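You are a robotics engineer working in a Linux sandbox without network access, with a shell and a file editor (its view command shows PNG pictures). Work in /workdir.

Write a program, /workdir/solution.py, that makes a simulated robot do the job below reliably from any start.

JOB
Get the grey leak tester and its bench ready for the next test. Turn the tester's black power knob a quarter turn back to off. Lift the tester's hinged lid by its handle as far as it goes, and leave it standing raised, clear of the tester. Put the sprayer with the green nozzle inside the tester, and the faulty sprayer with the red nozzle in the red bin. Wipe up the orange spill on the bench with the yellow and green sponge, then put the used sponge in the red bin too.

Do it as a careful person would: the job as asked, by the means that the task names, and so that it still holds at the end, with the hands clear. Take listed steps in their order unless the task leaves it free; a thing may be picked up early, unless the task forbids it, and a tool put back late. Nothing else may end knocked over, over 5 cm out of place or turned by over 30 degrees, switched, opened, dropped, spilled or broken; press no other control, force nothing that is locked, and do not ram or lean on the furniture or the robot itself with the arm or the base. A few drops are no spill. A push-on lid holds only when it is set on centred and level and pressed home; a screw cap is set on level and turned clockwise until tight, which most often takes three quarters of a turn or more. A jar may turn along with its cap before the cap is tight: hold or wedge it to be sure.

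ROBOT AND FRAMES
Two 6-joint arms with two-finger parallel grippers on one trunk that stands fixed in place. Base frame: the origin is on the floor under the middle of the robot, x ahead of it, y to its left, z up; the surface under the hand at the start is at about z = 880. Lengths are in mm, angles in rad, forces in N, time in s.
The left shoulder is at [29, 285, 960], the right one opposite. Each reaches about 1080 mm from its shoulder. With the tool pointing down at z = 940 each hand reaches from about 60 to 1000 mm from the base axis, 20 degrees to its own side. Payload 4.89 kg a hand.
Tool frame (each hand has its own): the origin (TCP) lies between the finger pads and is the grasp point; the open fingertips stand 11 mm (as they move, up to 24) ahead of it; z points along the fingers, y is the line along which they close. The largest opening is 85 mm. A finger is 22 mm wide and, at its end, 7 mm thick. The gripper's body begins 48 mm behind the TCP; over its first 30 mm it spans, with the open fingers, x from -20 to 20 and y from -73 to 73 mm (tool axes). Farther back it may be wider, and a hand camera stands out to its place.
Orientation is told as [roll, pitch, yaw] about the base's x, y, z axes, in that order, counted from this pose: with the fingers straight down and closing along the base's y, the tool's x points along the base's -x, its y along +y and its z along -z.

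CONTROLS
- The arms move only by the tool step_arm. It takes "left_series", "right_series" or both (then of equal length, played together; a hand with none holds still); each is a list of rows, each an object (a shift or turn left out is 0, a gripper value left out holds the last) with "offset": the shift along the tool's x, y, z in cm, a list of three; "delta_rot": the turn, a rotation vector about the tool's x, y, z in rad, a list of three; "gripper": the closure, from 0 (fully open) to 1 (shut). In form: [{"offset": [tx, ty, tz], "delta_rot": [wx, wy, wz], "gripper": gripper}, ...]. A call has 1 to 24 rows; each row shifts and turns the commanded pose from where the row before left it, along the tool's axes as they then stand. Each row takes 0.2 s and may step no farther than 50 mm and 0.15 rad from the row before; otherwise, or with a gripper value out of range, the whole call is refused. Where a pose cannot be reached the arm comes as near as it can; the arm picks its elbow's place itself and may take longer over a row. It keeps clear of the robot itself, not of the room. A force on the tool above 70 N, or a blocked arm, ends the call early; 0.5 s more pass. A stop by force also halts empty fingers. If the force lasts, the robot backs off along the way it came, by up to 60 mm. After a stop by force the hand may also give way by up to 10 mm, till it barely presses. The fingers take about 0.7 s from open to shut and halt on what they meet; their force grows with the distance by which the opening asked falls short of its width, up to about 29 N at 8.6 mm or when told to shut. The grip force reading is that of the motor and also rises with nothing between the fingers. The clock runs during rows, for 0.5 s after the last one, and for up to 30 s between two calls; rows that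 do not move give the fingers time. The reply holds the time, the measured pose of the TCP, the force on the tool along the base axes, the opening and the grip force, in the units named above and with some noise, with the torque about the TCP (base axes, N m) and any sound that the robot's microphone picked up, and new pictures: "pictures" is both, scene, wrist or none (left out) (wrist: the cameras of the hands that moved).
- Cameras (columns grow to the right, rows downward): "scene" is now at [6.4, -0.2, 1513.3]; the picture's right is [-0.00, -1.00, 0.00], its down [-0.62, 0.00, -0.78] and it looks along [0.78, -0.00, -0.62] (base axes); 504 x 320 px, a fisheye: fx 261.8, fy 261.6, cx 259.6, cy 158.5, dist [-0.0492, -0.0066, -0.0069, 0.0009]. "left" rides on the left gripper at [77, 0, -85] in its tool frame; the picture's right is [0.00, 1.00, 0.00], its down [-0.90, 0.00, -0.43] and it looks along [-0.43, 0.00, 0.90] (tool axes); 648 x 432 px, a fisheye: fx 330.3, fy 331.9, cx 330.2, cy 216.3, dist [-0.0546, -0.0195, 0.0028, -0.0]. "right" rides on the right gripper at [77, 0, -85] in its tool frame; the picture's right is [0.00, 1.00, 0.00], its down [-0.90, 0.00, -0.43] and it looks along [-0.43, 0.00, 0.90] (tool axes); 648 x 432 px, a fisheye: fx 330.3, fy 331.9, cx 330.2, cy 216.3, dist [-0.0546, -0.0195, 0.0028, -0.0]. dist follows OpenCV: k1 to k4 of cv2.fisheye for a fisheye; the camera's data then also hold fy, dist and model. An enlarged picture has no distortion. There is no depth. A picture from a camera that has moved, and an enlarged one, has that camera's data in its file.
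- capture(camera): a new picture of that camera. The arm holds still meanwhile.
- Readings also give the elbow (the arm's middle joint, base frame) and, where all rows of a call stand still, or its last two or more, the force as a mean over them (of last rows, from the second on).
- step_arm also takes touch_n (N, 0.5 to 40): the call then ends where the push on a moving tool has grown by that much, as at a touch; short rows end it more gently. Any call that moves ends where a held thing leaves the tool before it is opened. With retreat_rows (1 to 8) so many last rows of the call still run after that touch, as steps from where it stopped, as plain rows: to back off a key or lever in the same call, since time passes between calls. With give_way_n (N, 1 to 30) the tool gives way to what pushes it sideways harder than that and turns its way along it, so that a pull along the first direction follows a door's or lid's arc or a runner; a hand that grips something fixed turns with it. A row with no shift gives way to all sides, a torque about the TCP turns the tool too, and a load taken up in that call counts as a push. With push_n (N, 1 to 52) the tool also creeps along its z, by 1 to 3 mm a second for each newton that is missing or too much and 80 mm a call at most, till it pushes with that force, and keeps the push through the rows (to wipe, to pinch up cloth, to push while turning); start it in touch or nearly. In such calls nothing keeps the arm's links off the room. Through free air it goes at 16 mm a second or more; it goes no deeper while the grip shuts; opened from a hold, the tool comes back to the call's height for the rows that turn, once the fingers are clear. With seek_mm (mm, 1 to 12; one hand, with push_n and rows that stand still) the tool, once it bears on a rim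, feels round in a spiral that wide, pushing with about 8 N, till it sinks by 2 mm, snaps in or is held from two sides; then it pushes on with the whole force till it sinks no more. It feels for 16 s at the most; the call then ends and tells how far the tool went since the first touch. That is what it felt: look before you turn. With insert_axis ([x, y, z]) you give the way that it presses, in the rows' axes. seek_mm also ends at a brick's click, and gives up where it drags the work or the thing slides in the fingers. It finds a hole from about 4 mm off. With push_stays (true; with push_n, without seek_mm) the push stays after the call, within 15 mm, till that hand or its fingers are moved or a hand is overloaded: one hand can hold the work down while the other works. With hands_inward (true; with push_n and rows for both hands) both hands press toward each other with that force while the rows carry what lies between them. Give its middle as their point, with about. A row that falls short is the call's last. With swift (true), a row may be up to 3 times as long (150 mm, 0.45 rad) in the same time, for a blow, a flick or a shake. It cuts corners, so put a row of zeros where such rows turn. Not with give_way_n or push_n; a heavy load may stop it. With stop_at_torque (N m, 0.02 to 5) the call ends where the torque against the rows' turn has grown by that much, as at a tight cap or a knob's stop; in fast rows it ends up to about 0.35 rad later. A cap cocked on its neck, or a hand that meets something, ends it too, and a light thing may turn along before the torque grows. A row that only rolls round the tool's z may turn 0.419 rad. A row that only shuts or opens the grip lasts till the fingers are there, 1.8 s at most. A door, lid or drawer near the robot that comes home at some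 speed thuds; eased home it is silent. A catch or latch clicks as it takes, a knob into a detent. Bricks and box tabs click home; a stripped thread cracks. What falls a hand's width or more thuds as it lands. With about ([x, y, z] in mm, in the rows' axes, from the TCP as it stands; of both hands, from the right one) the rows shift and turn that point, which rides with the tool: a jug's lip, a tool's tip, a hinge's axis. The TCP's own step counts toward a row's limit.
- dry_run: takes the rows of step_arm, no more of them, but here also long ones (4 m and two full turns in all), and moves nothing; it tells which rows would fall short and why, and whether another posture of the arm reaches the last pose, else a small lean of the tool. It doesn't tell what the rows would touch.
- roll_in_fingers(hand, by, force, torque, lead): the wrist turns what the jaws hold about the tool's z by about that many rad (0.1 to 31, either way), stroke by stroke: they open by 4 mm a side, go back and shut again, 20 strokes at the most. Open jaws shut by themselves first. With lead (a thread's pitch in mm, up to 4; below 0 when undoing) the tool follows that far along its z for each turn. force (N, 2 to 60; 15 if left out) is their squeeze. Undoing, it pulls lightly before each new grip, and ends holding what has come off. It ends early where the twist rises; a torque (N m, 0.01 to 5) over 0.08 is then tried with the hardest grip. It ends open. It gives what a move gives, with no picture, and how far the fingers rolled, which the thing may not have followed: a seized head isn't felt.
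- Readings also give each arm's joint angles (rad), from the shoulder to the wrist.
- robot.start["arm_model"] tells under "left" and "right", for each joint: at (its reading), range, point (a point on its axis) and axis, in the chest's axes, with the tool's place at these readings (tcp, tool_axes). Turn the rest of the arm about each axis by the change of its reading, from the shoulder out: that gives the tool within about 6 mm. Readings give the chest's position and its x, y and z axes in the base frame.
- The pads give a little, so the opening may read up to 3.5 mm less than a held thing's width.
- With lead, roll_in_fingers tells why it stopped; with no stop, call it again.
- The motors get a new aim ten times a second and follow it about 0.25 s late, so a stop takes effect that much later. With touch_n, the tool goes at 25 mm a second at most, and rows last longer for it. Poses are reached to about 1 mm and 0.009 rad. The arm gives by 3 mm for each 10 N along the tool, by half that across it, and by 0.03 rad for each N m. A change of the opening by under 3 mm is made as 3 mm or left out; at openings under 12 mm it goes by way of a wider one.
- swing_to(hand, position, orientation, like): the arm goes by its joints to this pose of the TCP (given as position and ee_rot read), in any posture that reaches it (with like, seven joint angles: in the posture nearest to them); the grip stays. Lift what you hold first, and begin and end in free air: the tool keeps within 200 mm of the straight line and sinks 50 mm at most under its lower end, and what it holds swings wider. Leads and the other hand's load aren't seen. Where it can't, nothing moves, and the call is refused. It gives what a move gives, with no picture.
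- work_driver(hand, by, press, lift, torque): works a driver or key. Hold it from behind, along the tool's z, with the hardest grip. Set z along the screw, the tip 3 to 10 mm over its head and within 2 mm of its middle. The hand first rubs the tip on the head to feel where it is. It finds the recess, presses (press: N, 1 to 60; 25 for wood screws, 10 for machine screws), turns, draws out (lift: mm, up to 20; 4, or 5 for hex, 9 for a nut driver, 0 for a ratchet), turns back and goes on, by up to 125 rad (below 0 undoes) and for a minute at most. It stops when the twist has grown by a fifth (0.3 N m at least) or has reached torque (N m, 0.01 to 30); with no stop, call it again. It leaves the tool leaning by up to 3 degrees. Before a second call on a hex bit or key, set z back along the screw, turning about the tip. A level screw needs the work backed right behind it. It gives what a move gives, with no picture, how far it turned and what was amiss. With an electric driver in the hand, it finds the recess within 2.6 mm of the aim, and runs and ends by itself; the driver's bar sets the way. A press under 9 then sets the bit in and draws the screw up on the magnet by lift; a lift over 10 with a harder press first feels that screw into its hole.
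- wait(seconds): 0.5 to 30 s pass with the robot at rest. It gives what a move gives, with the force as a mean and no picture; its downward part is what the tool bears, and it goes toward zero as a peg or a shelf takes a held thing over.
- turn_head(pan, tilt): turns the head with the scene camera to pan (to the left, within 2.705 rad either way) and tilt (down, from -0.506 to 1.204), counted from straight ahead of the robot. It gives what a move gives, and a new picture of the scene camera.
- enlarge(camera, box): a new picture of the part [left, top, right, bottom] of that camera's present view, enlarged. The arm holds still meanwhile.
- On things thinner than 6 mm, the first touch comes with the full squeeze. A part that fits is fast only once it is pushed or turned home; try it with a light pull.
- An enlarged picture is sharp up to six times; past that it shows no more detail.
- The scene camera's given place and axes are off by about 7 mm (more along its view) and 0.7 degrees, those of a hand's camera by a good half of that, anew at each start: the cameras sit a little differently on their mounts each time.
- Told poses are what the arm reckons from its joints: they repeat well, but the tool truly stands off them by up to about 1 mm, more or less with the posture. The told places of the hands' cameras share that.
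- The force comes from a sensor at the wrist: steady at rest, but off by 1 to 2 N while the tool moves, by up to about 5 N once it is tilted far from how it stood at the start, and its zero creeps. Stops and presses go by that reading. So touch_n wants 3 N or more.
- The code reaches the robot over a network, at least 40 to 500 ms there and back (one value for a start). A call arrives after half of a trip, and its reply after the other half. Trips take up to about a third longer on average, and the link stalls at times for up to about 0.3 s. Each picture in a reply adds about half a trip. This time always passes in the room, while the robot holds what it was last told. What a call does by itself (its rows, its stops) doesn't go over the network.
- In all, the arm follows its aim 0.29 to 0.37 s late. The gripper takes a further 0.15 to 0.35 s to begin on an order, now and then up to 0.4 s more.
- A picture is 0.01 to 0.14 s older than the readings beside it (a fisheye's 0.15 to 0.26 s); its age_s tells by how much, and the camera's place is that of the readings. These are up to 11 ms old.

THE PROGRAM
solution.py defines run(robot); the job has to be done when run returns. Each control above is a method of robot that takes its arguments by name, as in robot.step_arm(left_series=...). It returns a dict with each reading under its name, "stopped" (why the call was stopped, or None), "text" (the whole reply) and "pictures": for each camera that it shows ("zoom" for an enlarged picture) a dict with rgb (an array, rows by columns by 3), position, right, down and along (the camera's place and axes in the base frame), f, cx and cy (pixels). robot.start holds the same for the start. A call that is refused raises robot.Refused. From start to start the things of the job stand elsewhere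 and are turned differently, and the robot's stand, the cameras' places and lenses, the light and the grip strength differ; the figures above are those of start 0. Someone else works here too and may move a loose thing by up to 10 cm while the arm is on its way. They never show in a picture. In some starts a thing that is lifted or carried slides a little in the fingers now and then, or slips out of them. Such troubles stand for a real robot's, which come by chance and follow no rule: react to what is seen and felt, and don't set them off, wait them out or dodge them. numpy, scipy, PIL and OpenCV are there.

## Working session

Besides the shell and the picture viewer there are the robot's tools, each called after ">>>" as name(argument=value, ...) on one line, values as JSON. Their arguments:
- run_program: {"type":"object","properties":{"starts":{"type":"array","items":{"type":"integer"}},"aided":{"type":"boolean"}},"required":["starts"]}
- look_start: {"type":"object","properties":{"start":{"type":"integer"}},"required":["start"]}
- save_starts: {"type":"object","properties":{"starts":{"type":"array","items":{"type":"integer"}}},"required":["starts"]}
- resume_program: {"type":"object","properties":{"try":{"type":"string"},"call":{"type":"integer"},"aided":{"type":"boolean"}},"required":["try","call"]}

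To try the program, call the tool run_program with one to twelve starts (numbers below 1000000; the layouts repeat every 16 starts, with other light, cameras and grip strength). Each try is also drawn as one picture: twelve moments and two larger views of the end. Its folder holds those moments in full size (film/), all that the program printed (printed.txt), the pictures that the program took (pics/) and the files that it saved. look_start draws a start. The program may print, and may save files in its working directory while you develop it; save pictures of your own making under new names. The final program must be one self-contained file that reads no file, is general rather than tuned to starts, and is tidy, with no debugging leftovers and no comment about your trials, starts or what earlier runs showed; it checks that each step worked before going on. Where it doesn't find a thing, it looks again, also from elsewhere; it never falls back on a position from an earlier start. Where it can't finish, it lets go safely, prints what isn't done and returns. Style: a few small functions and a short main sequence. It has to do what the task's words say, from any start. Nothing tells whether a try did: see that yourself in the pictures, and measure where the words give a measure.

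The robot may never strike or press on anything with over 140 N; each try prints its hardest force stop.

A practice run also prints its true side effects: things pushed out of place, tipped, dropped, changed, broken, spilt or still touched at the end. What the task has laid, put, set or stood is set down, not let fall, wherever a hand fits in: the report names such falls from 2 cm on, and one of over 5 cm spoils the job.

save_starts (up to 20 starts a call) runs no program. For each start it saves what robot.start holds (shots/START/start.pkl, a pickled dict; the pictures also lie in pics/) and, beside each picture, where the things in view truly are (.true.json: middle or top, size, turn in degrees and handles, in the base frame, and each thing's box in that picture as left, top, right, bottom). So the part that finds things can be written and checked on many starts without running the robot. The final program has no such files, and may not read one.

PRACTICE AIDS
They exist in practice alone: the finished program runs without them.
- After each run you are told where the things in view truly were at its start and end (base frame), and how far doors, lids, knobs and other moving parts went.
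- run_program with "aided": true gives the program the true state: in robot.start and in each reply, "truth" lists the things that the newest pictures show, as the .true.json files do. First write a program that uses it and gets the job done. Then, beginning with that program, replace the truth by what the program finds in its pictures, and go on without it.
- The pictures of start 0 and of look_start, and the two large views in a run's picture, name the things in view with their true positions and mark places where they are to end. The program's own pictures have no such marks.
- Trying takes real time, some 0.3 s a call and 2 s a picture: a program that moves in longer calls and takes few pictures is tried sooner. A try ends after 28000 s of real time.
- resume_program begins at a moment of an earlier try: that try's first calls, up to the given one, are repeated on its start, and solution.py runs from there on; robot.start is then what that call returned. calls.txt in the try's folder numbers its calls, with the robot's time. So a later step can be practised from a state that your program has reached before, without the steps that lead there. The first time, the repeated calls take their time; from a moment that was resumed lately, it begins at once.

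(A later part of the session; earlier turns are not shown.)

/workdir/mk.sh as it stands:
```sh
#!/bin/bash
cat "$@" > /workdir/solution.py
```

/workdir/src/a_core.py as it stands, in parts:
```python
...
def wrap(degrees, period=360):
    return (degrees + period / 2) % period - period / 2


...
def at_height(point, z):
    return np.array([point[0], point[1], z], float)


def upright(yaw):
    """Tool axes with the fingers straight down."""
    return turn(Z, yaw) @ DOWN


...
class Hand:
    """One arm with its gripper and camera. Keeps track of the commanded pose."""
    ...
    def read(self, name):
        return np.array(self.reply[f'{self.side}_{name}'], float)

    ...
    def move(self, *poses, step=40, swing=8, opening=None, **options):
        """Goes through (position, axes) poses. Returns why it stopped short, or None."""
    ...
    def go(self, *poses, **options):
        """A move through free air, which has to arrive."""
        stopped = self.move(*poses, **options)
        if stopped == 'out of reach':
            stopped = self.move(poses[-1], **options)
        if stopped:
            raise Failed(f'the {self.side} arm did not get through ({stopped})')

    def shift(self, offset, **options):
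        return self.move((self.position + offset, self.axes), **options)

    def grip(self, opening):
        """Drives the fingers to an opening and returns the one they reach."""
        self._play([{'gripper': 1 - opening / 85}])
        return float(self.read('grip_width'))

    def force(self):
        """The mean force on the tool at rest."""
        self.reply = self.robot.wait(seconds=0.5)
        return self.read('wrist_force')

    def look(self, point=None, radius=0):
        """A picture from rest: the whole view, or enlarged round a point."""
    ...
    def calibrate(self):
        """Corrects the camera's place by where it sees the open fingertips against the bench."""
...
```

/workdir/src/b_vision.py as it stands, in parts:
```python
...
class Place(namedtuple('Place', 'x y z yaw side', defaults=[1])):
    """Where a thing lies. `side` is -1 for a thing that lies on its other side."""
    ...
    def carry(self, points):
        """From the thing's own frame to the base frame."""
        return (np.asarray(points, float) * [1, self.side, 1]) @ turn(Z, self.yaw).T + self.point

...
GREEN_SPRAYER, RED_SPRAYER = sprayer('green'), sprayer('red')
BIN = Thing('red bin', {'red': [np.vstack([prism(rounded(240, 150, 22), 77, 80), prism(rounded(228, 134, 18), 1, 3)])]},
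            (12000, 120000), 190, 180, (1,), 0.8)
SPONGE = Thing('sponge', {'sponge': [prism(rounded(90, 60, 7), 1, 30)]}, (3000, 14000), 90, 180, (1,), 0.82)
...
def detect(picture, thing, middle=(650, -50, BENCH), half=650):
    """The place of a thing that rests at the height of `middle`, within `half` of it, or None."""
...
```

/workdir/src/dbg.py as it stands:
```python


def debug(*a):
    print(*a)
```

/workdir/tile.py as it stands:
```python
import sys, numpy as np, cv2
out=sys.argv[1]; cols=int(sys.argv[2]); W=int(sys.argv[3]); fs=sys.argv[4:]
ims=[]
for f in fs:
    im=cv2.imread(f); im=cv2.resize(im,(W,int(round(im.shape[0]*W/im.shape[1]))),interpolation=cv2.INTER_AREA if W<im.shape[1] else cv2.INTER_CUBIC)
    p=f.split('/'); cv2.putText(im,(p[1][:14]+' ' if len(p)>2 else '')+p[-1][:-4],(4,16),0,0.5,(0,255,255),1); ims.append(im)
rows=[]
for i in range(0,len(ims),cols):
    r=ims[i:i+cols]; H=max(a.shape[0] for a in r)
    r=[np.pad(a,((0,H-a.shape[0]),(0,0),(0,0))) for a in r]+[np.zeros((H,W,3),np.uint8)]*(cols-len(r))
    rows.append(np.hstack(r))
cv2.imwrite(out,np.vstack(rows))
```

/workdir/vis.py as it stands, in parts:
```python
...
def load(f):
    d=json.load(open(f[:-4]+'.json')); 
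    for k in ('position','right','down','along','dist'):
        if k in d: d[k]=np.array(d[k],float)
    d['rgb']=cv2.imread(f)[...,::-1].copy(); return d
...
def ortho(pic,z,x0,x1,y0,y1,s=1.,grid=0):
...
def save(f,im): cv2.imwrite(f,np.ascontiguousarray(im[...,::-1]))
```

```bash
cd /workdir && cat > x1.py <<'E'


def say(hand, text=''):
    r = hand.reply
    print(text, 't', r['time'], r[hand.side + '_position'], 'F', r[hand.side + '_wrist_force'], 'w', r[hand.side + '_grip_width'], r[hand.side + '_finger_force'], r['stopped'])


def run(robot):
    left, right = Hand(robot, 'left'), Hand(robot, 'right')
    robot.turn_head(pan=-0.2, tilt=0.75)
    left.go(([350, 500, 1380], upright(0)))
    right.go(([420, -100, 1300], upright(0)))
    pic = right.look()
    box = detect(pic, BIN); sp = detect(pic, SPONGE)
    red = detect(right.look(np.array([406, 270, 880.]), 110), RED_SPRAYER, np.array([406, 270, 880.]), 110)
    right.go(([520, -100, 1000], upright(0)))
    right.calibrate()
    right.go(([760, -150, 1130], upright(0)))
    box = detect(right.look(), BIN, box.point, 250)
    right.go(([520, 0, 1100], upright(60)))
    for h in (130, 45):
        g = red.carry([-8.8, 1.9, 26]); A = upright(red.yaw - 12 + 180)
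        right.go((g + h * Z, A))
        red = detect(right.look(red.carry([20, 0, 0]), 100), RED_SPRAYER, red.point, 110)
    g = red.carry([-8.8, 1.9, 26]); A = upright(red.yaw - 12 + 180)
    right.go((g + 45 * Z, A)); right.grip(41)
    right.move((g, A), step=10, touch_n=5); say(right, 'down'); right.look()
    right.grip(0); say(right, 'shut'); right.look()
    right.go((g + 60 * Z, A), step=20); say(right, 'up')
    held = detect(right.look(red.carry([20, 0, 60]), 100), RED_SPRAYER, red.point + 60 * Z, 110)
    right.look()
    B = upright(box.yaw - 101 - 12 + 180); p = box.carry([-48, 5, 29])
    right.go((at_height(g, 1020), A), ([560, -100, 1020], B), (at_height(p, 1020), B)); say(right, 'over')
    right.look()
    right.move((p + 40 * Z, B), step=10, touch_n=4); say(right, 'in'); right.look()
    right.move((p - 10 * Z, B), step=3, touch_n=3); say(right, 'touch'); right.look()
    robot.enlarge(camera='scene', box=[200, 110, 300, 210])
    right.grip(40); say(right, 'open'); right.look()
    right.move((at_height(right.position, 1020), B), step=15); say(right, 'out'); right.look()
    right.go(([760, -150, 1130], upright(0)), opening=85); right.look(box.point, 150)
    for h in (130, 50):
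        A = upright(wrap(sp.yaw, 180)); g = sp.carry([0, 0, 29])
        right.go((g + h * Z, A))
        sp = detect(right.look(), SPONGE, sp.point, 150)
    A = upright(wrap(sp.yaw, 180)); g = sp.carry([0, 0, 29])
    right.go((g + 50 * Z, A))
    right.move((g, A), step=10, touch_n=5); say(right, 'down'); right.look()
    for w in (55, 45, 35):
        right.grip(w); say(right, 'shut'); right.look()
    right.go((g + 100 * Z, A), step=20); say(right, 'up'); right.look()
    right.go(([480, -140, 1000], upright(0))); right.look()
    right.go(([480, -140, 925], upright(0)))
    right.move(([480, -140, 900], upright(0)), step=2, touch_n=4); say(right, 'touch'); right.force(); say(right)
    for i in range(3):
        right.shift([0, 0, -1]); right.force(); say(right)
    robot.enlarge(camera='scene', box=[220, 170, 320, 270])
E
./mk.sh src/a_core.py src/dbg.py src/b_vision.py x1.py
```

```text
(no output)
```

>>> run_program(starts=[0], aided=true)

```text
start 0: the program crashed; ended at 51 s after 34 calls; force stops 0; side effects: stray red was dropped, not set down; tester lid was not taken as far as it goes; sponge was laid on the spill, not wiped over it; red tipped sprayer was let fall 7 cm into its place; picture: runs/008_start0/film.png
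truly, at the start (base frame, mm): tester power switch middle [598.0, 335.0, 944.0], turned to 90.0 degrees (shut 0.0, open 90.0); tester lid middle [755.0, 220.0, 1109.0], turned to -0.0 degrees (shut 0.0, open 100.0); green tipped sprayer middle [446.0, 61.0, 891.0], turned -95.0 degrees; red tipped sprayer middle [389.0, 325.0, 891.0], turned -90.0 degrees; red reject bin top [835.0, -150.0, 883.0], turned -90.0 degrees; sponge middle [706.0, -399.0, 896.0]
truly, at the end (base frame, mm): tester power switch middle [598.0, 335.0, 944.0], turned to 90.0 degrees (shut 0.0, open 90.0); tester lid middle [755.0, 220.0, 1109.0], turned to -0.0 degrees (shut 0.0, open 100.0); green tipped sprayer middle [446.0, 60.0, 896.0], turned -95.0 degrees; red tipped sprayer middle [523.0, -62.0, 903.0], turned -110.0 degrees; red reject bin top [835.0, -150.0, 883.0], turned -90.0 degrees; sponge middle [706.0, -399.0, 896.0]; sprayer trigger middle [544.0, -99.0, 898.0], turned to -0.0 degrees (shut 0.0, open 20.0); sprayer trigger middle [476.0, 29.0, 895.0], turned to -0.0 degrees (shut 0.0, open 20.0); red reject bin middle [835.0, -150.0, 920.0], turned -90.0 degrees; test button middle [598.0, 260.0, 936.0], slid to -0.0 (shut 0.0, open 4.0); top drawer middle [534.0, 117.0, 711.0], slid to 0.0 (shut 0.0, open 420.0); ink pad middle [870.0, -380.0, 888.0], turned -90.0 degrees
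truly, parts that move: tester power switch turns from 0 (shut) to 90 (open) degrees: 90 at the start, 90 to 90 on the way, 90 at the end; tester lid turns from 0 (shut) to 100 (open) degrees: -0 at the start, -0 to -0 on the way, -0 at the end; sprayer trigger turns from 0 (shut) to 20 (open) degrees: -0 at the start, -0 to -0 on the way, -0 at the end; sprayer trigger turns from 0 (shut) to 20 (open) degrees: -0 at the start, -0 to -0 on the way, -0 at the end; top drawer slides from 0 (shut) to 420 (open) mm: 0 at the start, 0 to 0 on the way, 0 at the end; test button slides from 0 (shut) to 4 (open) mm: -0 at the start, -0 to -0 on the way, -0 at the end; sprayer trigger turns from 0 (shut) to 20 (open) degrees: -0 at the start, -0 to -0 on the way, -0 at the end; sprayer trigger turns from 0 (shut) to 20 (open) degrees: -0 at the start, -0 to -0 on the way, -0 at the end
detect red bin [0.99] [834.8, -153.3, 880.0, 0.0, 1.0]
detect sponge [0.84, 0.75] [364.2, 569.7, 880.0, -88.9, 1.0]
detect sprayer with the red nozzle [0.84, 0.73] [405.3, 266.7, 880.0, 0.2, 1.0]
calibrate right [-1.29  3.4   0.38] [ 0.08 -0.08 -0.   -0.  ]
detect red bin [0.99] [834.3, -150.4, 880.0, 0.0, 1.0]
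detect sprayer with the red nozzle [0.67, 0.92] [408.9, 269.8, 880.0, 0.7, 1.0]
detect sprayer with the red nozzle [0.65, 0.9] [408.8, 269.9, 880.0, 0.7, 1.0]
down t 35.8 [400.4, 272.4, 920.6] F [0.3, -0.4, -0.3] w 41.2 0.1 stopped in row 5 (right hand): the force on the tool changed by as much as was asked; the commanded pose now lies on the row's line, as far along as the tool got
shut t 39.1 [400.2, 271.5, 920.7] F [0.4, -0.2, 0.4] w 29.2 29.4 None
up t 42.5 [400.2, 271.3, 966.0] F [0.6, 0.2, -0.5] w 29.2 29.0 None
detect sprayer with the red nozzle [0.6, 0.74] [414.2, 266.3, 940.0, -2.0, 1.0]
Traceback (most recent call last):
  File "solution.py", line 422, in run
    right.go((at_height(g, 1020), A), ([560, -100, 1020], B), (at_height(p, 1020), B)); say(right, 'over')
    ~~~~~~~~^^^^^^^^^^^^^^^^^^^^^^^^^^^^^^^^^^^^^^^^^^^^^^^^^^^^^^^^^^^^^^^^^^^^^^^^^^
  File "solution.py", line 138, in go
    stopped = self.move(*poses, **options)
  File "solution.py", line 132, in move
    raise Slipped
<run_path>.Slipped
```

```bash
cd /workdir && ls runs/008_start0/pics/*.png; cat runs/008_start0/calls.txt | cut -c1-200; python tile.py v/a.png 4 480 $(ls runs/008_start0/pics/*.png | tail -n +5)
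```

```text
runs/008_start0/pics/000_left.png
runs/008_start0/pics/000_right.png
runs/008_start0/pics/000_scene.png
runs/008_start0/pics/001_scene.png
runs/008_start0/pics/006_right.png
runs/008_start0/pics/008_zoom.png
runs/008_start0/pics/012_right.png
runs/008_start0/pics/016_right.png
runs/008_start0/pics/021_zoom.png
runs/008_start0/pics/025_zoom.png
runs/008_start0/pics/031_right.png
runs/008_start0/pics/034_right.png
runs/008_start0/pics/038_zoom.png
runs/008_start0/pics/041_right.png
1 1.4 s turn_head
2 4.1 s step_arm
3 5.8 s step_arm
4 7.2 s wait
5 7.4 s capture
6 9.2 s wait
7 9.6 s enlarge
8 12.5 s step_arm
9 13.7 s wait
10 14.0 s capture
11 16.5 s step_arm
12 17.8 s wait
13 18.1 s capture
14 20.9 s step_arm
15 24.7 s step_arm
16 26.0 s wait
17 26.4 s enlarge
18 28.3 s step_arm
19 29.8 s wait
20 30.0 s enlarge
21 31.4 s step_arm
22 33.2 s step_arm
23 35.8 s step_arm
24 37.1 s wait
25 37.4 s capture
26 39.1 s step_arm
27 40.4 s wait
28 40.8 s capture
29 42.5 s step_arm
30 43.8 s wait
31 44.1 s enlarge
32 45.8 s wait
33 46.2 s capture
34 50.5 s step_arm
```

View /workdir/v/a.png

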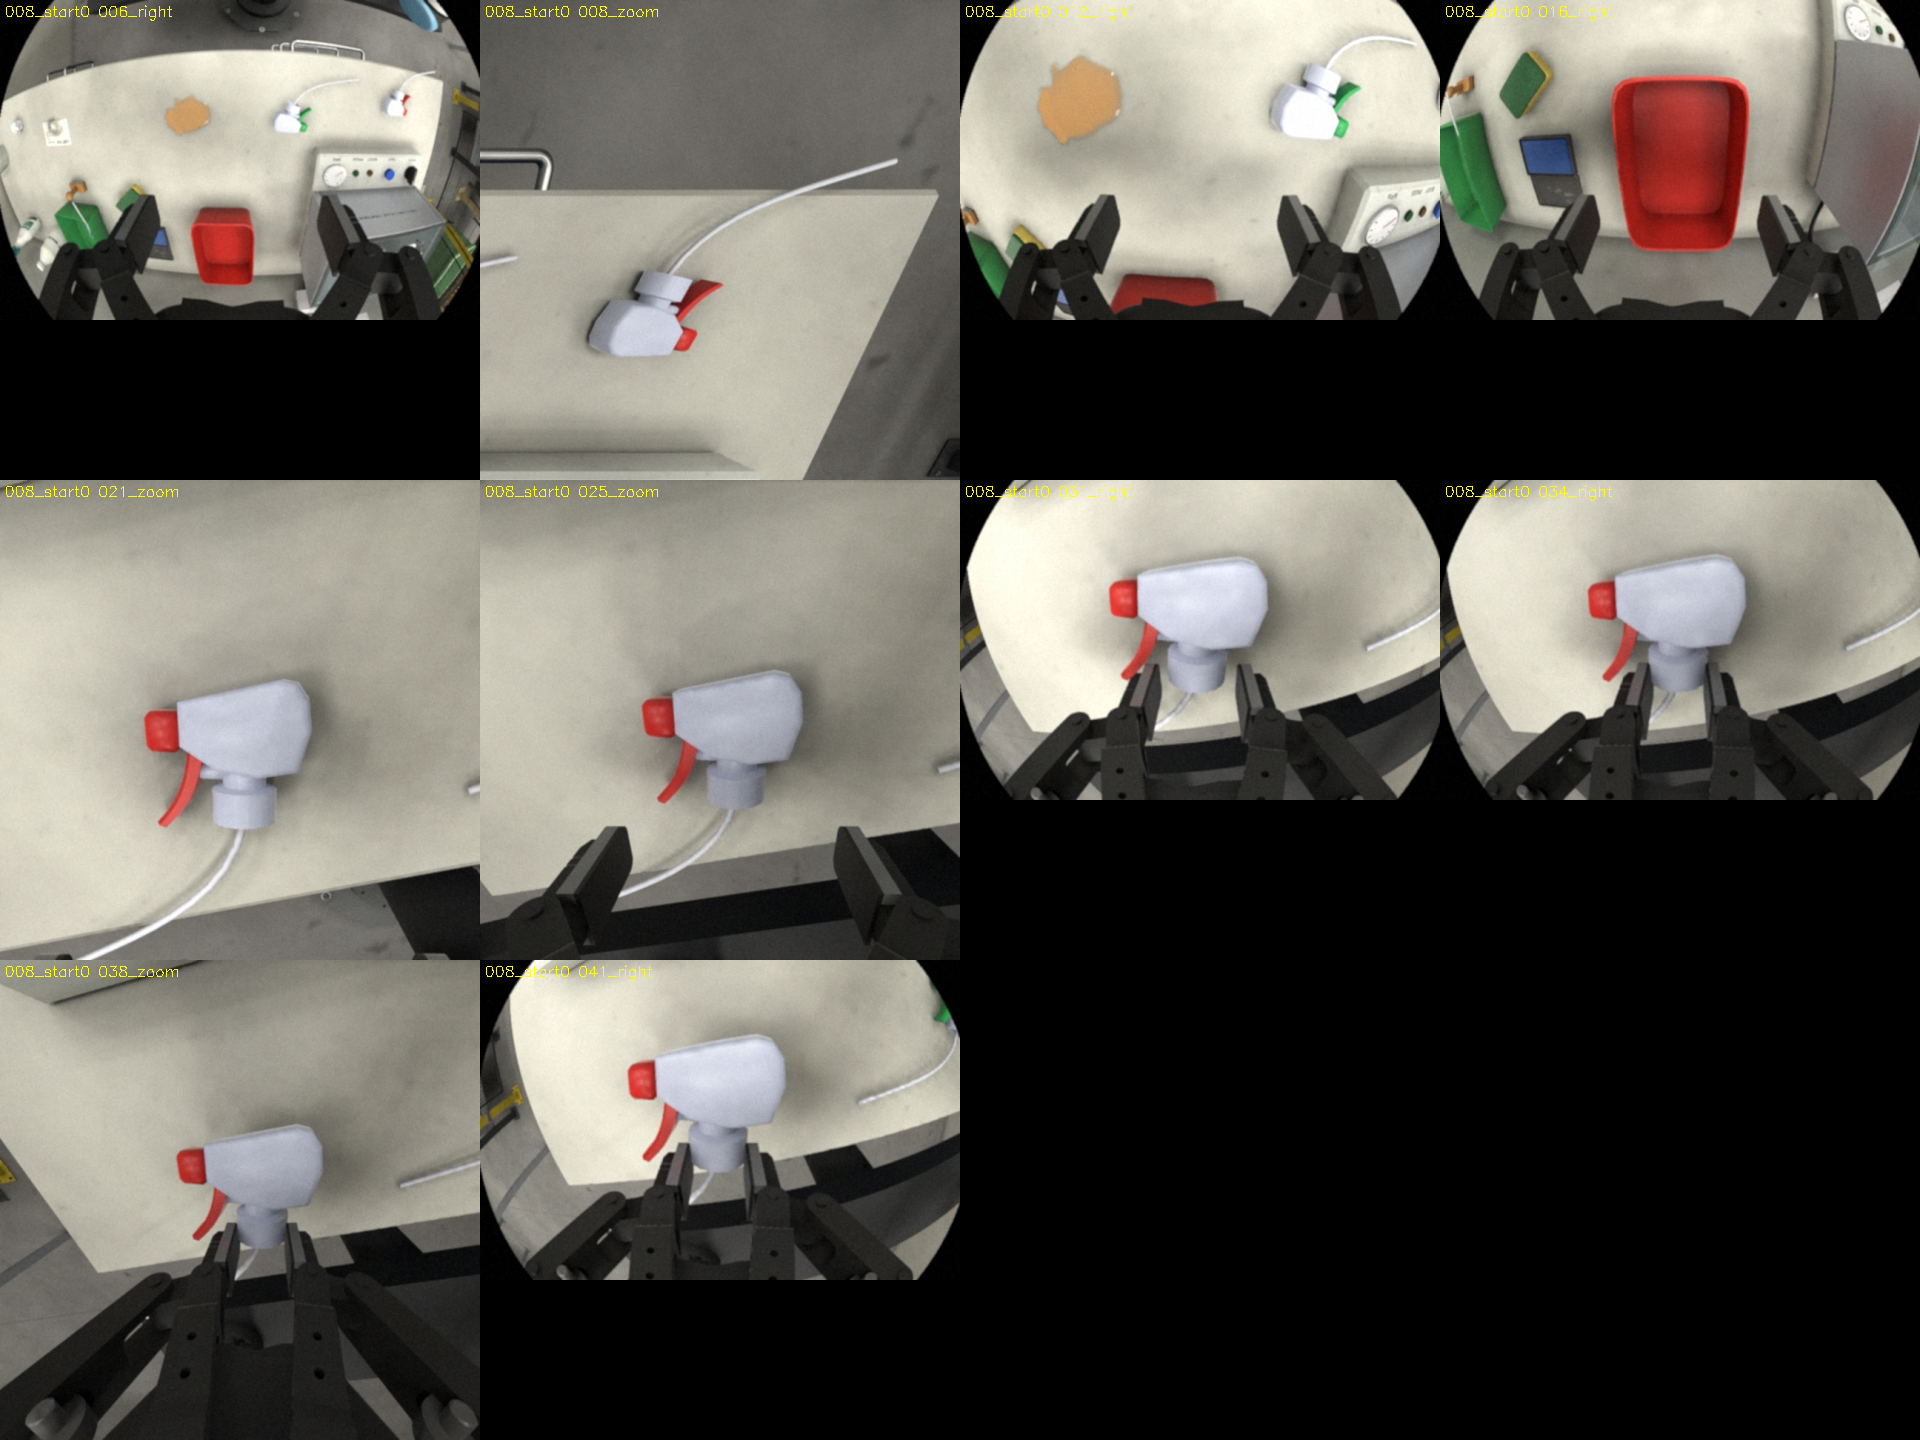

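```bash
cd /workdir && python - <<'E'
from vis import *
p=load('runs/008_start0/pics/031_right.png'); q=load('runs/008_start0/pics/025_zoom.png')
for a in (p,q): a['position']=a['position']
A=ortho(p,895,350,490,200,340,5,10); B=ortho(q,895,350,490,200,340,5,10)
save('v/a.png',np.hstack([A,B]))
E
```

```text
(no output)
```

View /workdir/v/a.png

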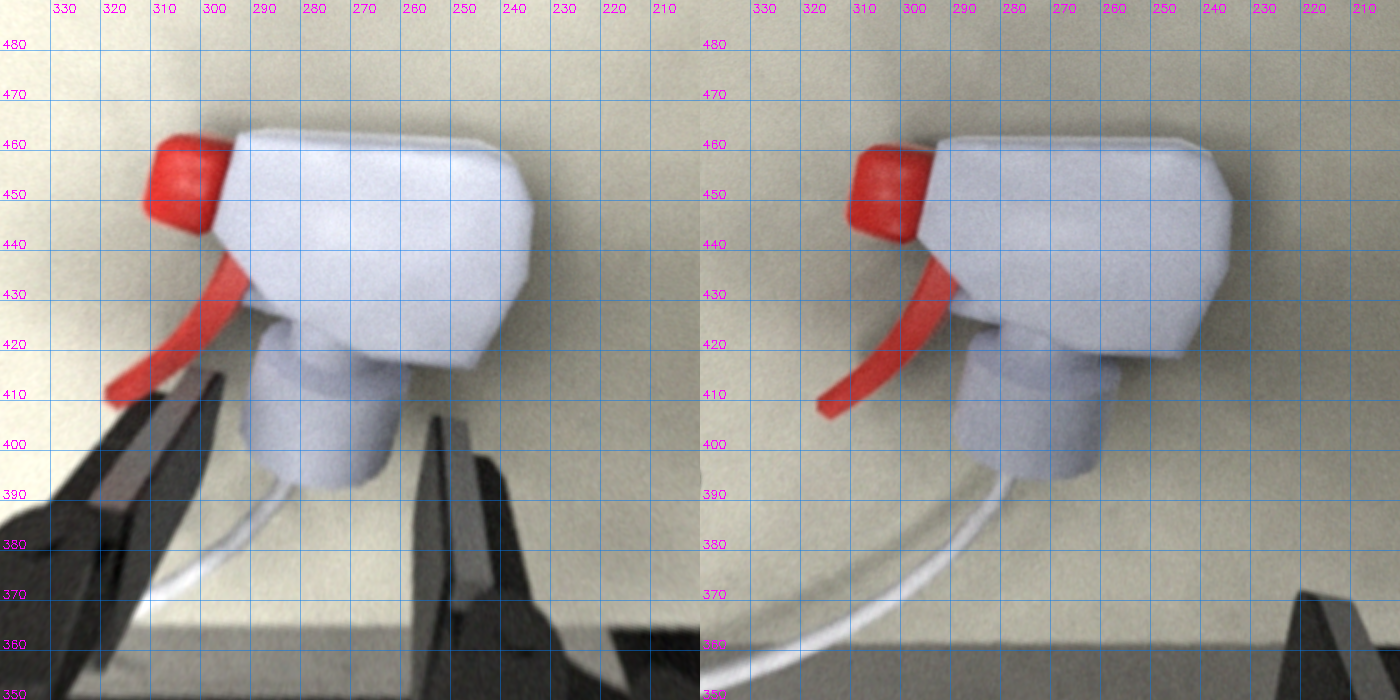

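```bash
cd /workdir && cat > src/say.py <<'E'


def say(hand, text=''):
    r = hand.reply
    print(text, 't', r['time'], r[hand.side + '_position'], 'F', r[hand.side + '_wrist_force'], 'T', r[hand.side + '_ft_torque'], 'w', r[hand.side + '_grip_width'], r[hand.side + '_finger_force'], (r['stopped'] or '')[:70])
E
sed -i "s/self.shoulder = np.add.*/self.shoulder = np.array([60, 420 * self.sign, 960.0])/" src/a_core.py
cat > x2.py <<'E'


def run(robot):
    print(robot.start.keys(), robot.start['pictures'].keys())
    right = Hand(robot, 'right')
    red = Place(408.8, 269.9, 880, 0.7)
    def probe(name, xy, yaw, opening):
        g = red.carry([*xy, 25]); A = upright(red.yaw + yaw)
        right.go((g + 40 * Z, A), opening=opening); right.grip(opening)
        right.move((g, A), step=4, touch_n=4); say(right, name); right.look()
        right.go((at_height(right.position, 945), A))
    probe('C36', (-8.8, 1.9), 168, 36)
    probe('C36b', (-10.8, 2.3), 168, 36)
    probe('C41b', (-12.7, 2.7), 168, 41)
    probe('S', (32, -30), 90, 52)
    probe('K', (20, -17), 90, 76)
E
./mk.sh src/a_core.py src/dbg.py src/b_vision.py src/say.py x2.py
```

```text
(no output)
```

>>> resume_program(try="008_start0", call=21, aided=true)

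```text
start 0: the program ran to its end; ended at 77 s after 30 calls; force stops 0; side effects: tester lid was not taken as far as it goes; sponge was laid on the spill, not wiped over it; picture: runs/009_start0/film.png
truly, at the start (base frame, mm): tester power switch middle [598.0, 335.0, 944.0], turned to 90.0 degrees (shut 0.0, open 90.0); tester lid middle [755.0, 220.0, 1109.0], turned to -0.0 degrees (shut 0.0, open 100.0); green tipped sprayer middle [446.0, 61.0, 891.0], turned -95.0 degrees; red tipped sprayer middle [389.0, 325.0, 891.0], turned -90.0 degrees; red reject bin top [835.0, -150.0, 883.0], turned -90.0 degrees; sponge middle [706.0, -399.0, 896.0]
truly, at the end (base frame, mm): tester power switch middle [598.0, 335.0, 944.0], turned to 90.0 degrees (shut 0.0, open 90.0); tester lid middle [755.0, 220.0, 1109.0], turned to -0.0 degrees (shut 0.0, open 100.0); green tipped sprayer middle [446.0, 61.0, 891.0], turned -95.0 degrees; red tipped sprayer middle [390.0, 326.0, 891.0], turned -92.0 degrees; sponge middle [706.0, -399.0, 896.0]; sprayer trigger middle [422.0, 297.0, 892.0], turned to -0.0 degrees (shut 0.0, open 20.0); test button middle [598.0, 260.0, 936.0], slid to -0.0 (shut 0.0, open 4.0); sprayer trigger middle [476.0, 30.0, 892.0], turned to -0.0 degrees (shut 0.0, open 20.0); top drawer middle [534.0, 117.0, 711.0], slid to 0.0 (shut 0.0, open 420.0)
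truly, parts that move: tester power switch turns from 0 (shut) to 90 (open) degrees: 90 at the start, 90 to 90 on the way, 90 at the end; tester lid turns from 0 (shut) to 100 (open) degrees: -0 at the start, -0 to -0 on the way, -0 at the end; sprayer trigger turns from 0 (shut) to 20 (open) degrees: -0 at the start, -0 to -0 on the way, -0 at the end; sprayer trigger turns from 0 (shut) to 20 (open) degrees: -0 at the start, -0 to -0 on the way, -0 at the end; top drawer slides from 0 (shut) to 420 (open) mm: 0 at the start, 0 to 0 on the way, 0 at the end; test button slides from 0 (shut) to 4 (open) mm: -0 at the start, -0 to -0 on the way, -0 at the end; sprayer trigger turns from 0 (shut) to 20 (open) degrees: -0 at the start, -0 to -0 on the way, -0 at the end; middle drawer slides from 0 (shut) to 420 (open) mm: 0 at the start, 0 to 0 on the way, 0 at the end
dict_keys(['stopped', 'text', 'time', 'left_position', 'left_ee_rot', 'left_wrist_force', 'left_ft_torque', 'left_grip_width', 'left_finger_force', 'left_joint angles', 'left_elbow', 'right_position', 'right_ee_rot', 'right_wrist_force', 'right_ft_torque', 'right_grip_width', 'right_finger_force', 'right_joint angles', 'right_elbow', "right joints allow a turn about the tool's z of", 'chest position', 'chest axes', 'head pan, tilt', 'truth', 'pictures', 'arm_model']) dict_keys([])
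C36 t 37.6 [399.5, 272.2, 904.9] F [0.3, 0.3, 0.8] T [-0.06, 0.04, 0.02] w 35.6 0.1 
C36b t 45.9 [397.3, 272.2, 904.7] F [0.6, 0.1, 0.6] T [-0.02, 0.09, 0.0] w 35.6 0.0 
C41b t 54.7 [395.4, 272.7, 905.0] F [-0.3, -0.1, 0.3] T [0.03, -0.03, 0.01] w 40.8 0.0 
S t 64.8 [440.6, 240.8, 904.6] F [0.3, -0.2, 0.1] T [0.01, 0.04, 0.02] w 52.8 0.1 
K t 73.7 [428.7, 252.7, 905.0] F [0.6, -0.2, 0.6] T [0.01, 0.08, 0.01] w 76.8 0.0
```

```bash
cd /workdir && cat > x2.py <<'E'


def run(robot):
    right = Hand(robot, 'right'); right.camera_shift=np.array([-1.29,3.4,0.38])
    red = Place(408.8, 269.9, 880, 0.7); box=Place(834.3,-150.4,880,0); sp=Place(706,-399,880,-50)
    g = red.carry([-8.8, 1.9, 25]); A = upright(red.yaw - 12 + 180)
    right.go((g + 40 * Z, A)); right.grip(36)
    right.move((g, A), step=4, touch_n=5); say(right, 'down'); right.look()
    right.grip(0); say(right, 'shut'); right.look()
    right.go((g + 60 * Z, A), step=20); say(right, 'up')
    right.look()
    B = upright(box.yaw - 101 - 12 + 180); p = box.carry([-48, 5, 29])
    right.go((at_height(g, 1020), A), ([560, -100, 1020], B), (at_height(p, 1020), B)); say(right, 'over')
    right.look()
    right.move((p + 40 * Z, B), step=10, touch_n=4); say(right, 'in'); right.look()
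    right.move((p - 10 * Z, B), step=3, touch_n=3); say(right, 'touch'); right.look()
    robot.enlarge(camera='scene', box=[200, 110, 300, 210])
    right.grip(37); say(right, 'open'); right.look()
    right.move((at_height(right.position, 1020), B), step=15); say(right, 'out'); right.look()
    right.go(([760, -150, 1130], upright(0)), opening=85); right.look()
    for h in (130, 50):
        A = upright(wrap(sp.yaw, 180)); g = sp.carry([0, 0, 29])
        right.go((g + h * Z, A))
        sp = detect(right.look(), SPONGE, sp.point, 150)
    A = upright(wrap(sp.yaw, 180)); g = sp.carry([0, 0, 29])
    right.go((g + 50 * Z, A))
    right.move((g, A), step=10, touch_n=5); say(right, 'down'); right.look()
    for w in (55, 45, 35):
        right.grip(w); say(right, 'shut'); right.look()
    right.go((g + 100 * Z, A), step=20); say(right, 'up'); right.look()
    right.go(([480, -140, 1000], upright(0))); right.look()
    right.go(([480, -140, 925], upright(0)))
    right.move(([480, -140, 900], upright(0)), step=2, touch_n=4); say(right, 'touch'); right.force(); say(right)
    for i in range(3):
        right.shift([0, 0, -1]); right.force(); say(right)
    robot.enlarge(camera='scene', box=[220, 170, 320, 270])
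E
./mk.sh src/a_core.py src/dbg.py src/b_vision.py src/say.py x2.py
```

```text
(no output)
```

>>> resume_program(try="008_start0", call=21, aided=true)

```text
start 0: the program ran to its end; ended at 120 s after 65 calls; force stops 0; side effects: sponge is still touched; tester lid was not taken as far as it goes; sponge was laid on the spill, not wiped over it; red tipped sprayer was let fall 2 cm into its place; picture: runs/010_start0/film.png
truly, at the start (base frame, mm): tester power switch middle [598.0, 335.0, 944.0], turned to 90.0 degrees (shut 0.0, open 90.0); tester lid middle [755.0, 220.0, 1109.0], turned to -0.0 degrees (shut 0.0, open 100.0); green tipped sprayer middle [446.0, 61.0, 891.0], turned -95.0 degrees; red tipped sprayer middle [389.0, 325.0, 891.0], turned -90.0 degrees; red reject bin top [835.0, -150.0, 883.0], turned -90.0 degrees; sponge middle [706.0, -399.0, 896.0]
truly, at the end (base frame, mm): tester power switch middle [598.0, 335.0, 944.0], turned to 90.0 degrees (shut 0.0, open 90.0); tester lid middle [755.0, 220.0, 1109.0], turned to -0.0 degrees (shut 0.0, open 100.0); green tipped sprayer middle [446.0, 61.0, 891.0], turned -95.0 degrees; red tipped sprayer middle [832.0, -112.0, 937.0], turned -159.0 degrees; sponge middle [482.0, -139.0, 896.0]; sprayer trigger middle [476.0, 30.0, 892.0], turned to -0.0 degrees (shut 0.0, open 20.0); top drawer middle [534.0, 117.0, 711.0], slid to 0.0 (shut 0.0, open 420.0); red reject bin middle [835.0, -150.0, 920.0], turned -90.0 degrees; test button middle [598.0, 260.0, 936.0], slid to -0.0 (shut 0.0, open 4.0); ink pad middle [870.0, -380.0, 888.0], turned -90.0 degrees
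truly, parts that move: tester power switch turns from 0 (shut) to 90 (open) degrees: 90 at the start, 90 to 90 on the way, 90 at the end; tester lid turns from 0 (shut) to 100 (open) degrees: -0 at the start, -0 to -0 on the way, -0 at the end; sprayer trigger turns from 0 (shut) to 20 (open) degrees: -0 at the start, -0 to -0 on the way, -0 at the end; test button slides from 0 (shut) to 4 (open) mm: -0 at the start, -0 to -0 on the way, -0 at the end; sprayer trigger turns from 0 (shut) to 20 (open) degrees: -0 at the start, -0 to -0 on the way, -0 at the end; top drawer slides from 0 (shut) to 420 (open) mm: 0 at the start, 0 to 0 on the way, 0 at the end; sprayer trigger turns from 0 (shut) to 20 (open) degrees: -0 at the start, -0 to -0 on the way, -0 at the end; sprayer trigger turns from 0 (shut) to 20 (open) degrees: -0 at the start, -0 to -0 on the way, -0 at the end
down t 37.6 [399.5, 272.0, 904.7] F [0.4, 0.4, 0.9] T [-0.07, 0.07, 0.02] w 35.6 0.1 
shut t 41.0 [399.5, 272.1, 905.0] F [0.6, 0.0, 0.9] T [0.0, 0.1, 0.02] w 31.2 28.5 
up t 44.3 [399.4, 271.8, 964.5] F [0.6, -0.3, 0.2] T [0.05, 0.11, -0.02] w 31.2 29.0 
over t 51.2 [787.1, -144.4, 1018.5] F [0.0, -0.1, 0.0] T [0.01, 0.01, 0.0] w 31.2 28.7 
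in t 55.6 [787.4, -143.9, 983.4] F [0.4, -0.3, -0.3] T [0.04, 0.06, -0.02] w 31.2 28.9 stopped in row 6 (right hand): the force on the tool changed by as muc
touch t 59.2 [787.3, -144.5, 977.8] F [-0.1, 0.2, -0.4] T [-0.02, -0.01, 0.0] w 31.2 28.2 stopped in row 5 (right hand): the force on the tool changed by as muc
open t 63.1 [787.2, -144.6, 977.8] F [-0.3, 0.0, 0.1] T [0.01, -0.05, 0.01] w 37.2 0.0 
out t 66.4 [787.4, -144.6, 1020.1] F [0.1, -0.5, -0.3] T [0.07, 0.02, -0.01] w 37.2 0.0 
detect sponge [0.99] [705.2, -398.1, 880.0, -50.0, 1.0]
detect sponge [0.99] [704.3, -397.6, 880.0, -50.0, 1.0]
down t 84.5 [704.2, -398.0, 908.7] F [-0.2, -0.1, 0.3] T [0.01, -0.02, 0.01] w 85.2 0.0 
shut t 88.0 [704.6, -397.7, 909.8] F [-0.1, -0.1, 2.5] T [0.01, 0.0, 0.01] w 56.8 4.2 
shut t 91.9 [704.6, -397.8, 910.5] F [0.0, -0.1, 4.1] T [0.02, 0.01, 0.0] w 47.2 7.0 
shut t 96.1 [704.5, -397.7, 911.5] F [0.5, -0.1, 5.4] T [0.0, 0.08, -0.01] w 38.0 10.4 
up t 99.9 [704.2, -397.9, 1008.8] F [0.4, 0.3, -0.4] T [-0.04, 0.05, -0.02] w 37.2 8.0 
touch t 110.3 [480.0, -139.5, 913.9] F [0.0, 0.2, 3.2] T [-0.04, 0.07, 0.02] w 37.6 9.6 stopped in row 9 (right hand): the force on the tool changed by as muc
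 t 111.7 [480.0, -139.5, 914.2] F [0.1, -0.1, 3.3] T [0.0, 0.08, 0.0] w 37.6 9.2 
 t 114.2 [479.9, -139.9, 913.5] F [0.3, 0.2, 3.8] T [-0.02, 0.09, 0.01] w 37.6 8.9 
 t 116.7 [480.1, -140.0, 912.6] F [0.3, -0.1, 4.5] T [-0.02, 0.11, 0.0] w 37.6 9.8 
 t 119.1 [480.3, -140.0, 912.0] F [0.3, 0.4, 4.8] T [-0.04, 0.1, -0.01] w 38.0 9.3
```

```bash
cd /workdir && python tile.py v/a.png 4 480 $(ls runs/010_start0/pics/*.png)
```

```text
(no output)
```

View /workdir/v/a.png

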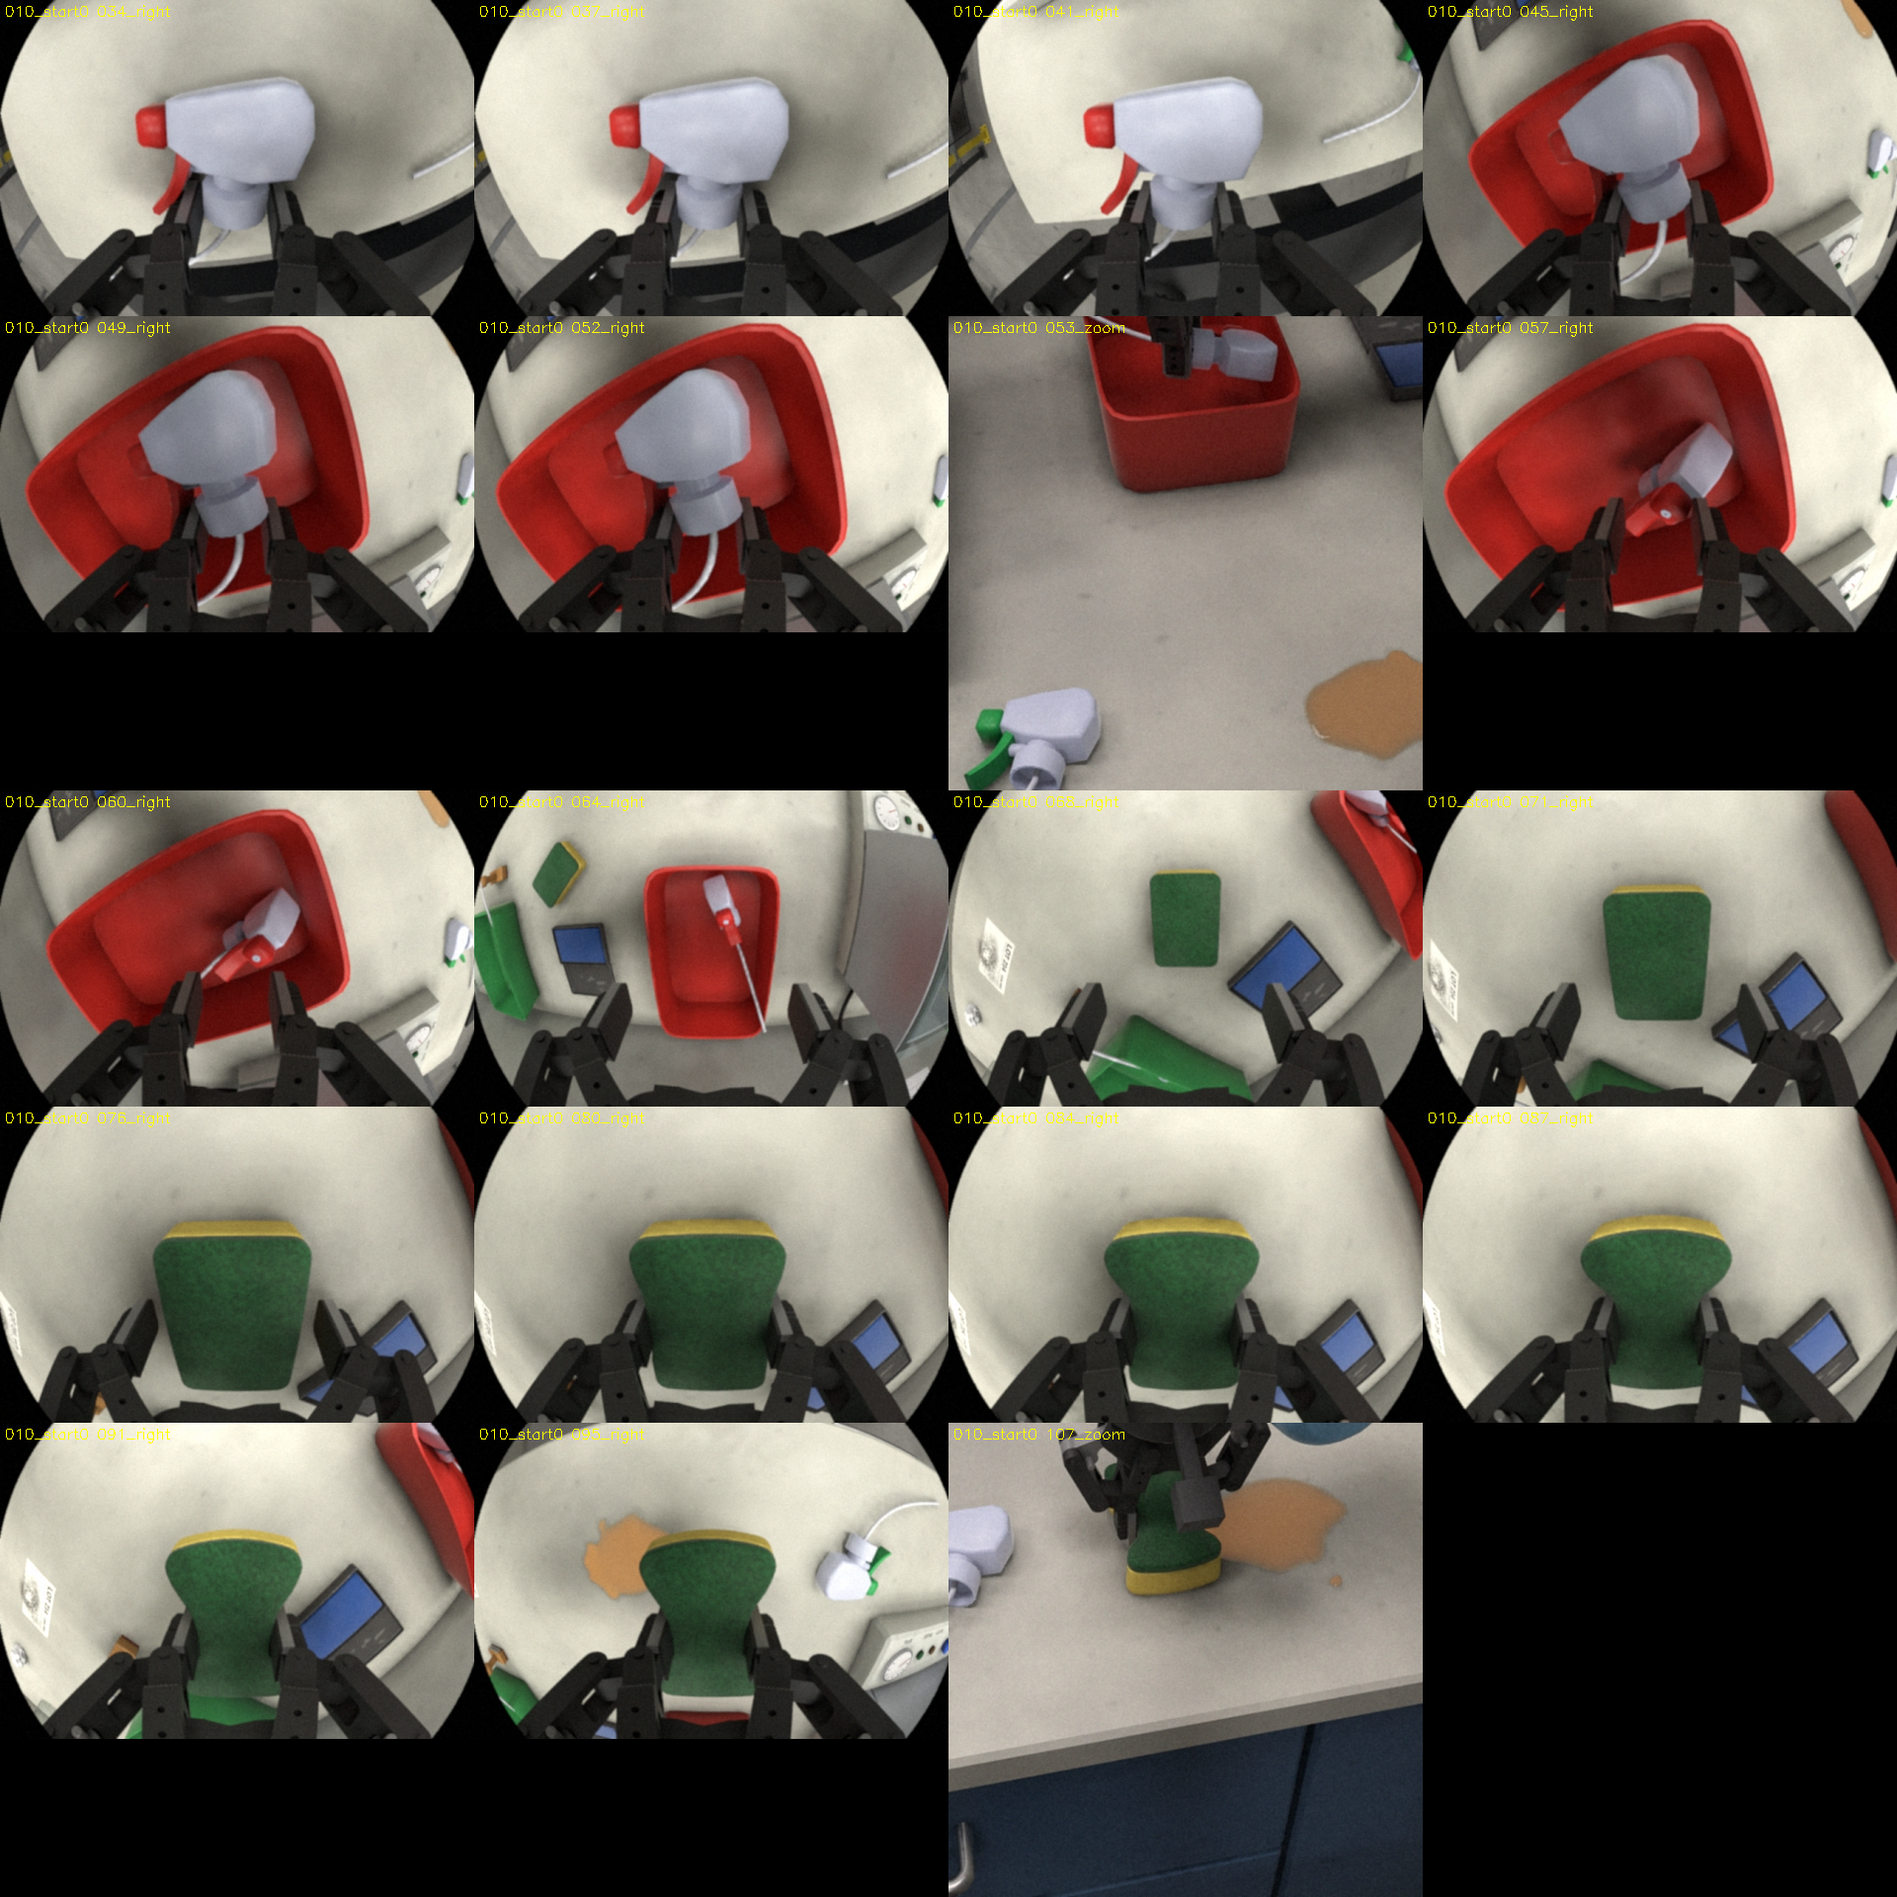

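```bash
cd /workdir && python - <<'E'
s=open('x2.py').read()
s=s.replace("right.go((at_height(g, 1020), A), ([560, -100, 1020], B), (at_height(p, 1020), B)); say(right, 'over')",
"right.go((at_height(g, 1000), A), ([500, -180, 1000], A)); right.look(); right.go(([500, -180, 1020], A), (at_height(p, 1020), B)); say(right, 'over')")
s=s.replace("    right.go((g + 60 * Z, A), step=20); say(right, 'up')\n    right.look()\n","    right.go((g + 60 * Z, A), step=20); say(right, 'up')\n")
s=s[:s.index("    for h in (130, 50):")]
s+='''    sp=Place(705,-398,880,-50)
    A = upright(wrap(sp.yaw, 180)); g = sp.carry([0, 0, 31])
    right.go((g + 130 * Z, A),(g + 50 * Z, A))
    right.move((g, A), step=10, touch_n=5); say(right, 'down')
    right.grip(30); say(right, 'shut')
    right.go((g + 100 * Z, A), step=20); say(right, 'up'); right.look()
    U=upright(0)
    def view():
        right.go((at_height(right.position,1000), U), ([600, -220, 1060], U)); right.look()
    view()
    right.go(([478, -135, 1000], U),([478, -135, 930], U))
    right.move(([478, -135, 905], U), step=2, touch_n=4); say(right, 'touch'); right.force(); say(right)
    z=right.position[2]-2
    right.go(([478, -135, z], U),([478, -225, z], U),step=10); say(right,'mid'); right.look(); robot.enlarge(camera='scene', box=[220, 170, 320, 270])
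    right.go(([478, -310, z], U),step=10); say(right,'end')
    view()
    right.go(([478, -330, 1000], U),([478, -330, z+10], U),([478, -330, z], U))
    right.go(([478, -140, z], U),step=10); say(right,'end')
    view()
'''
open('x2.py','w').write(s)
E
./mk.sh src/a_core.py src/dbg.py src/b_vision.py src/say.py x2.py
```

```text
(no output)
```

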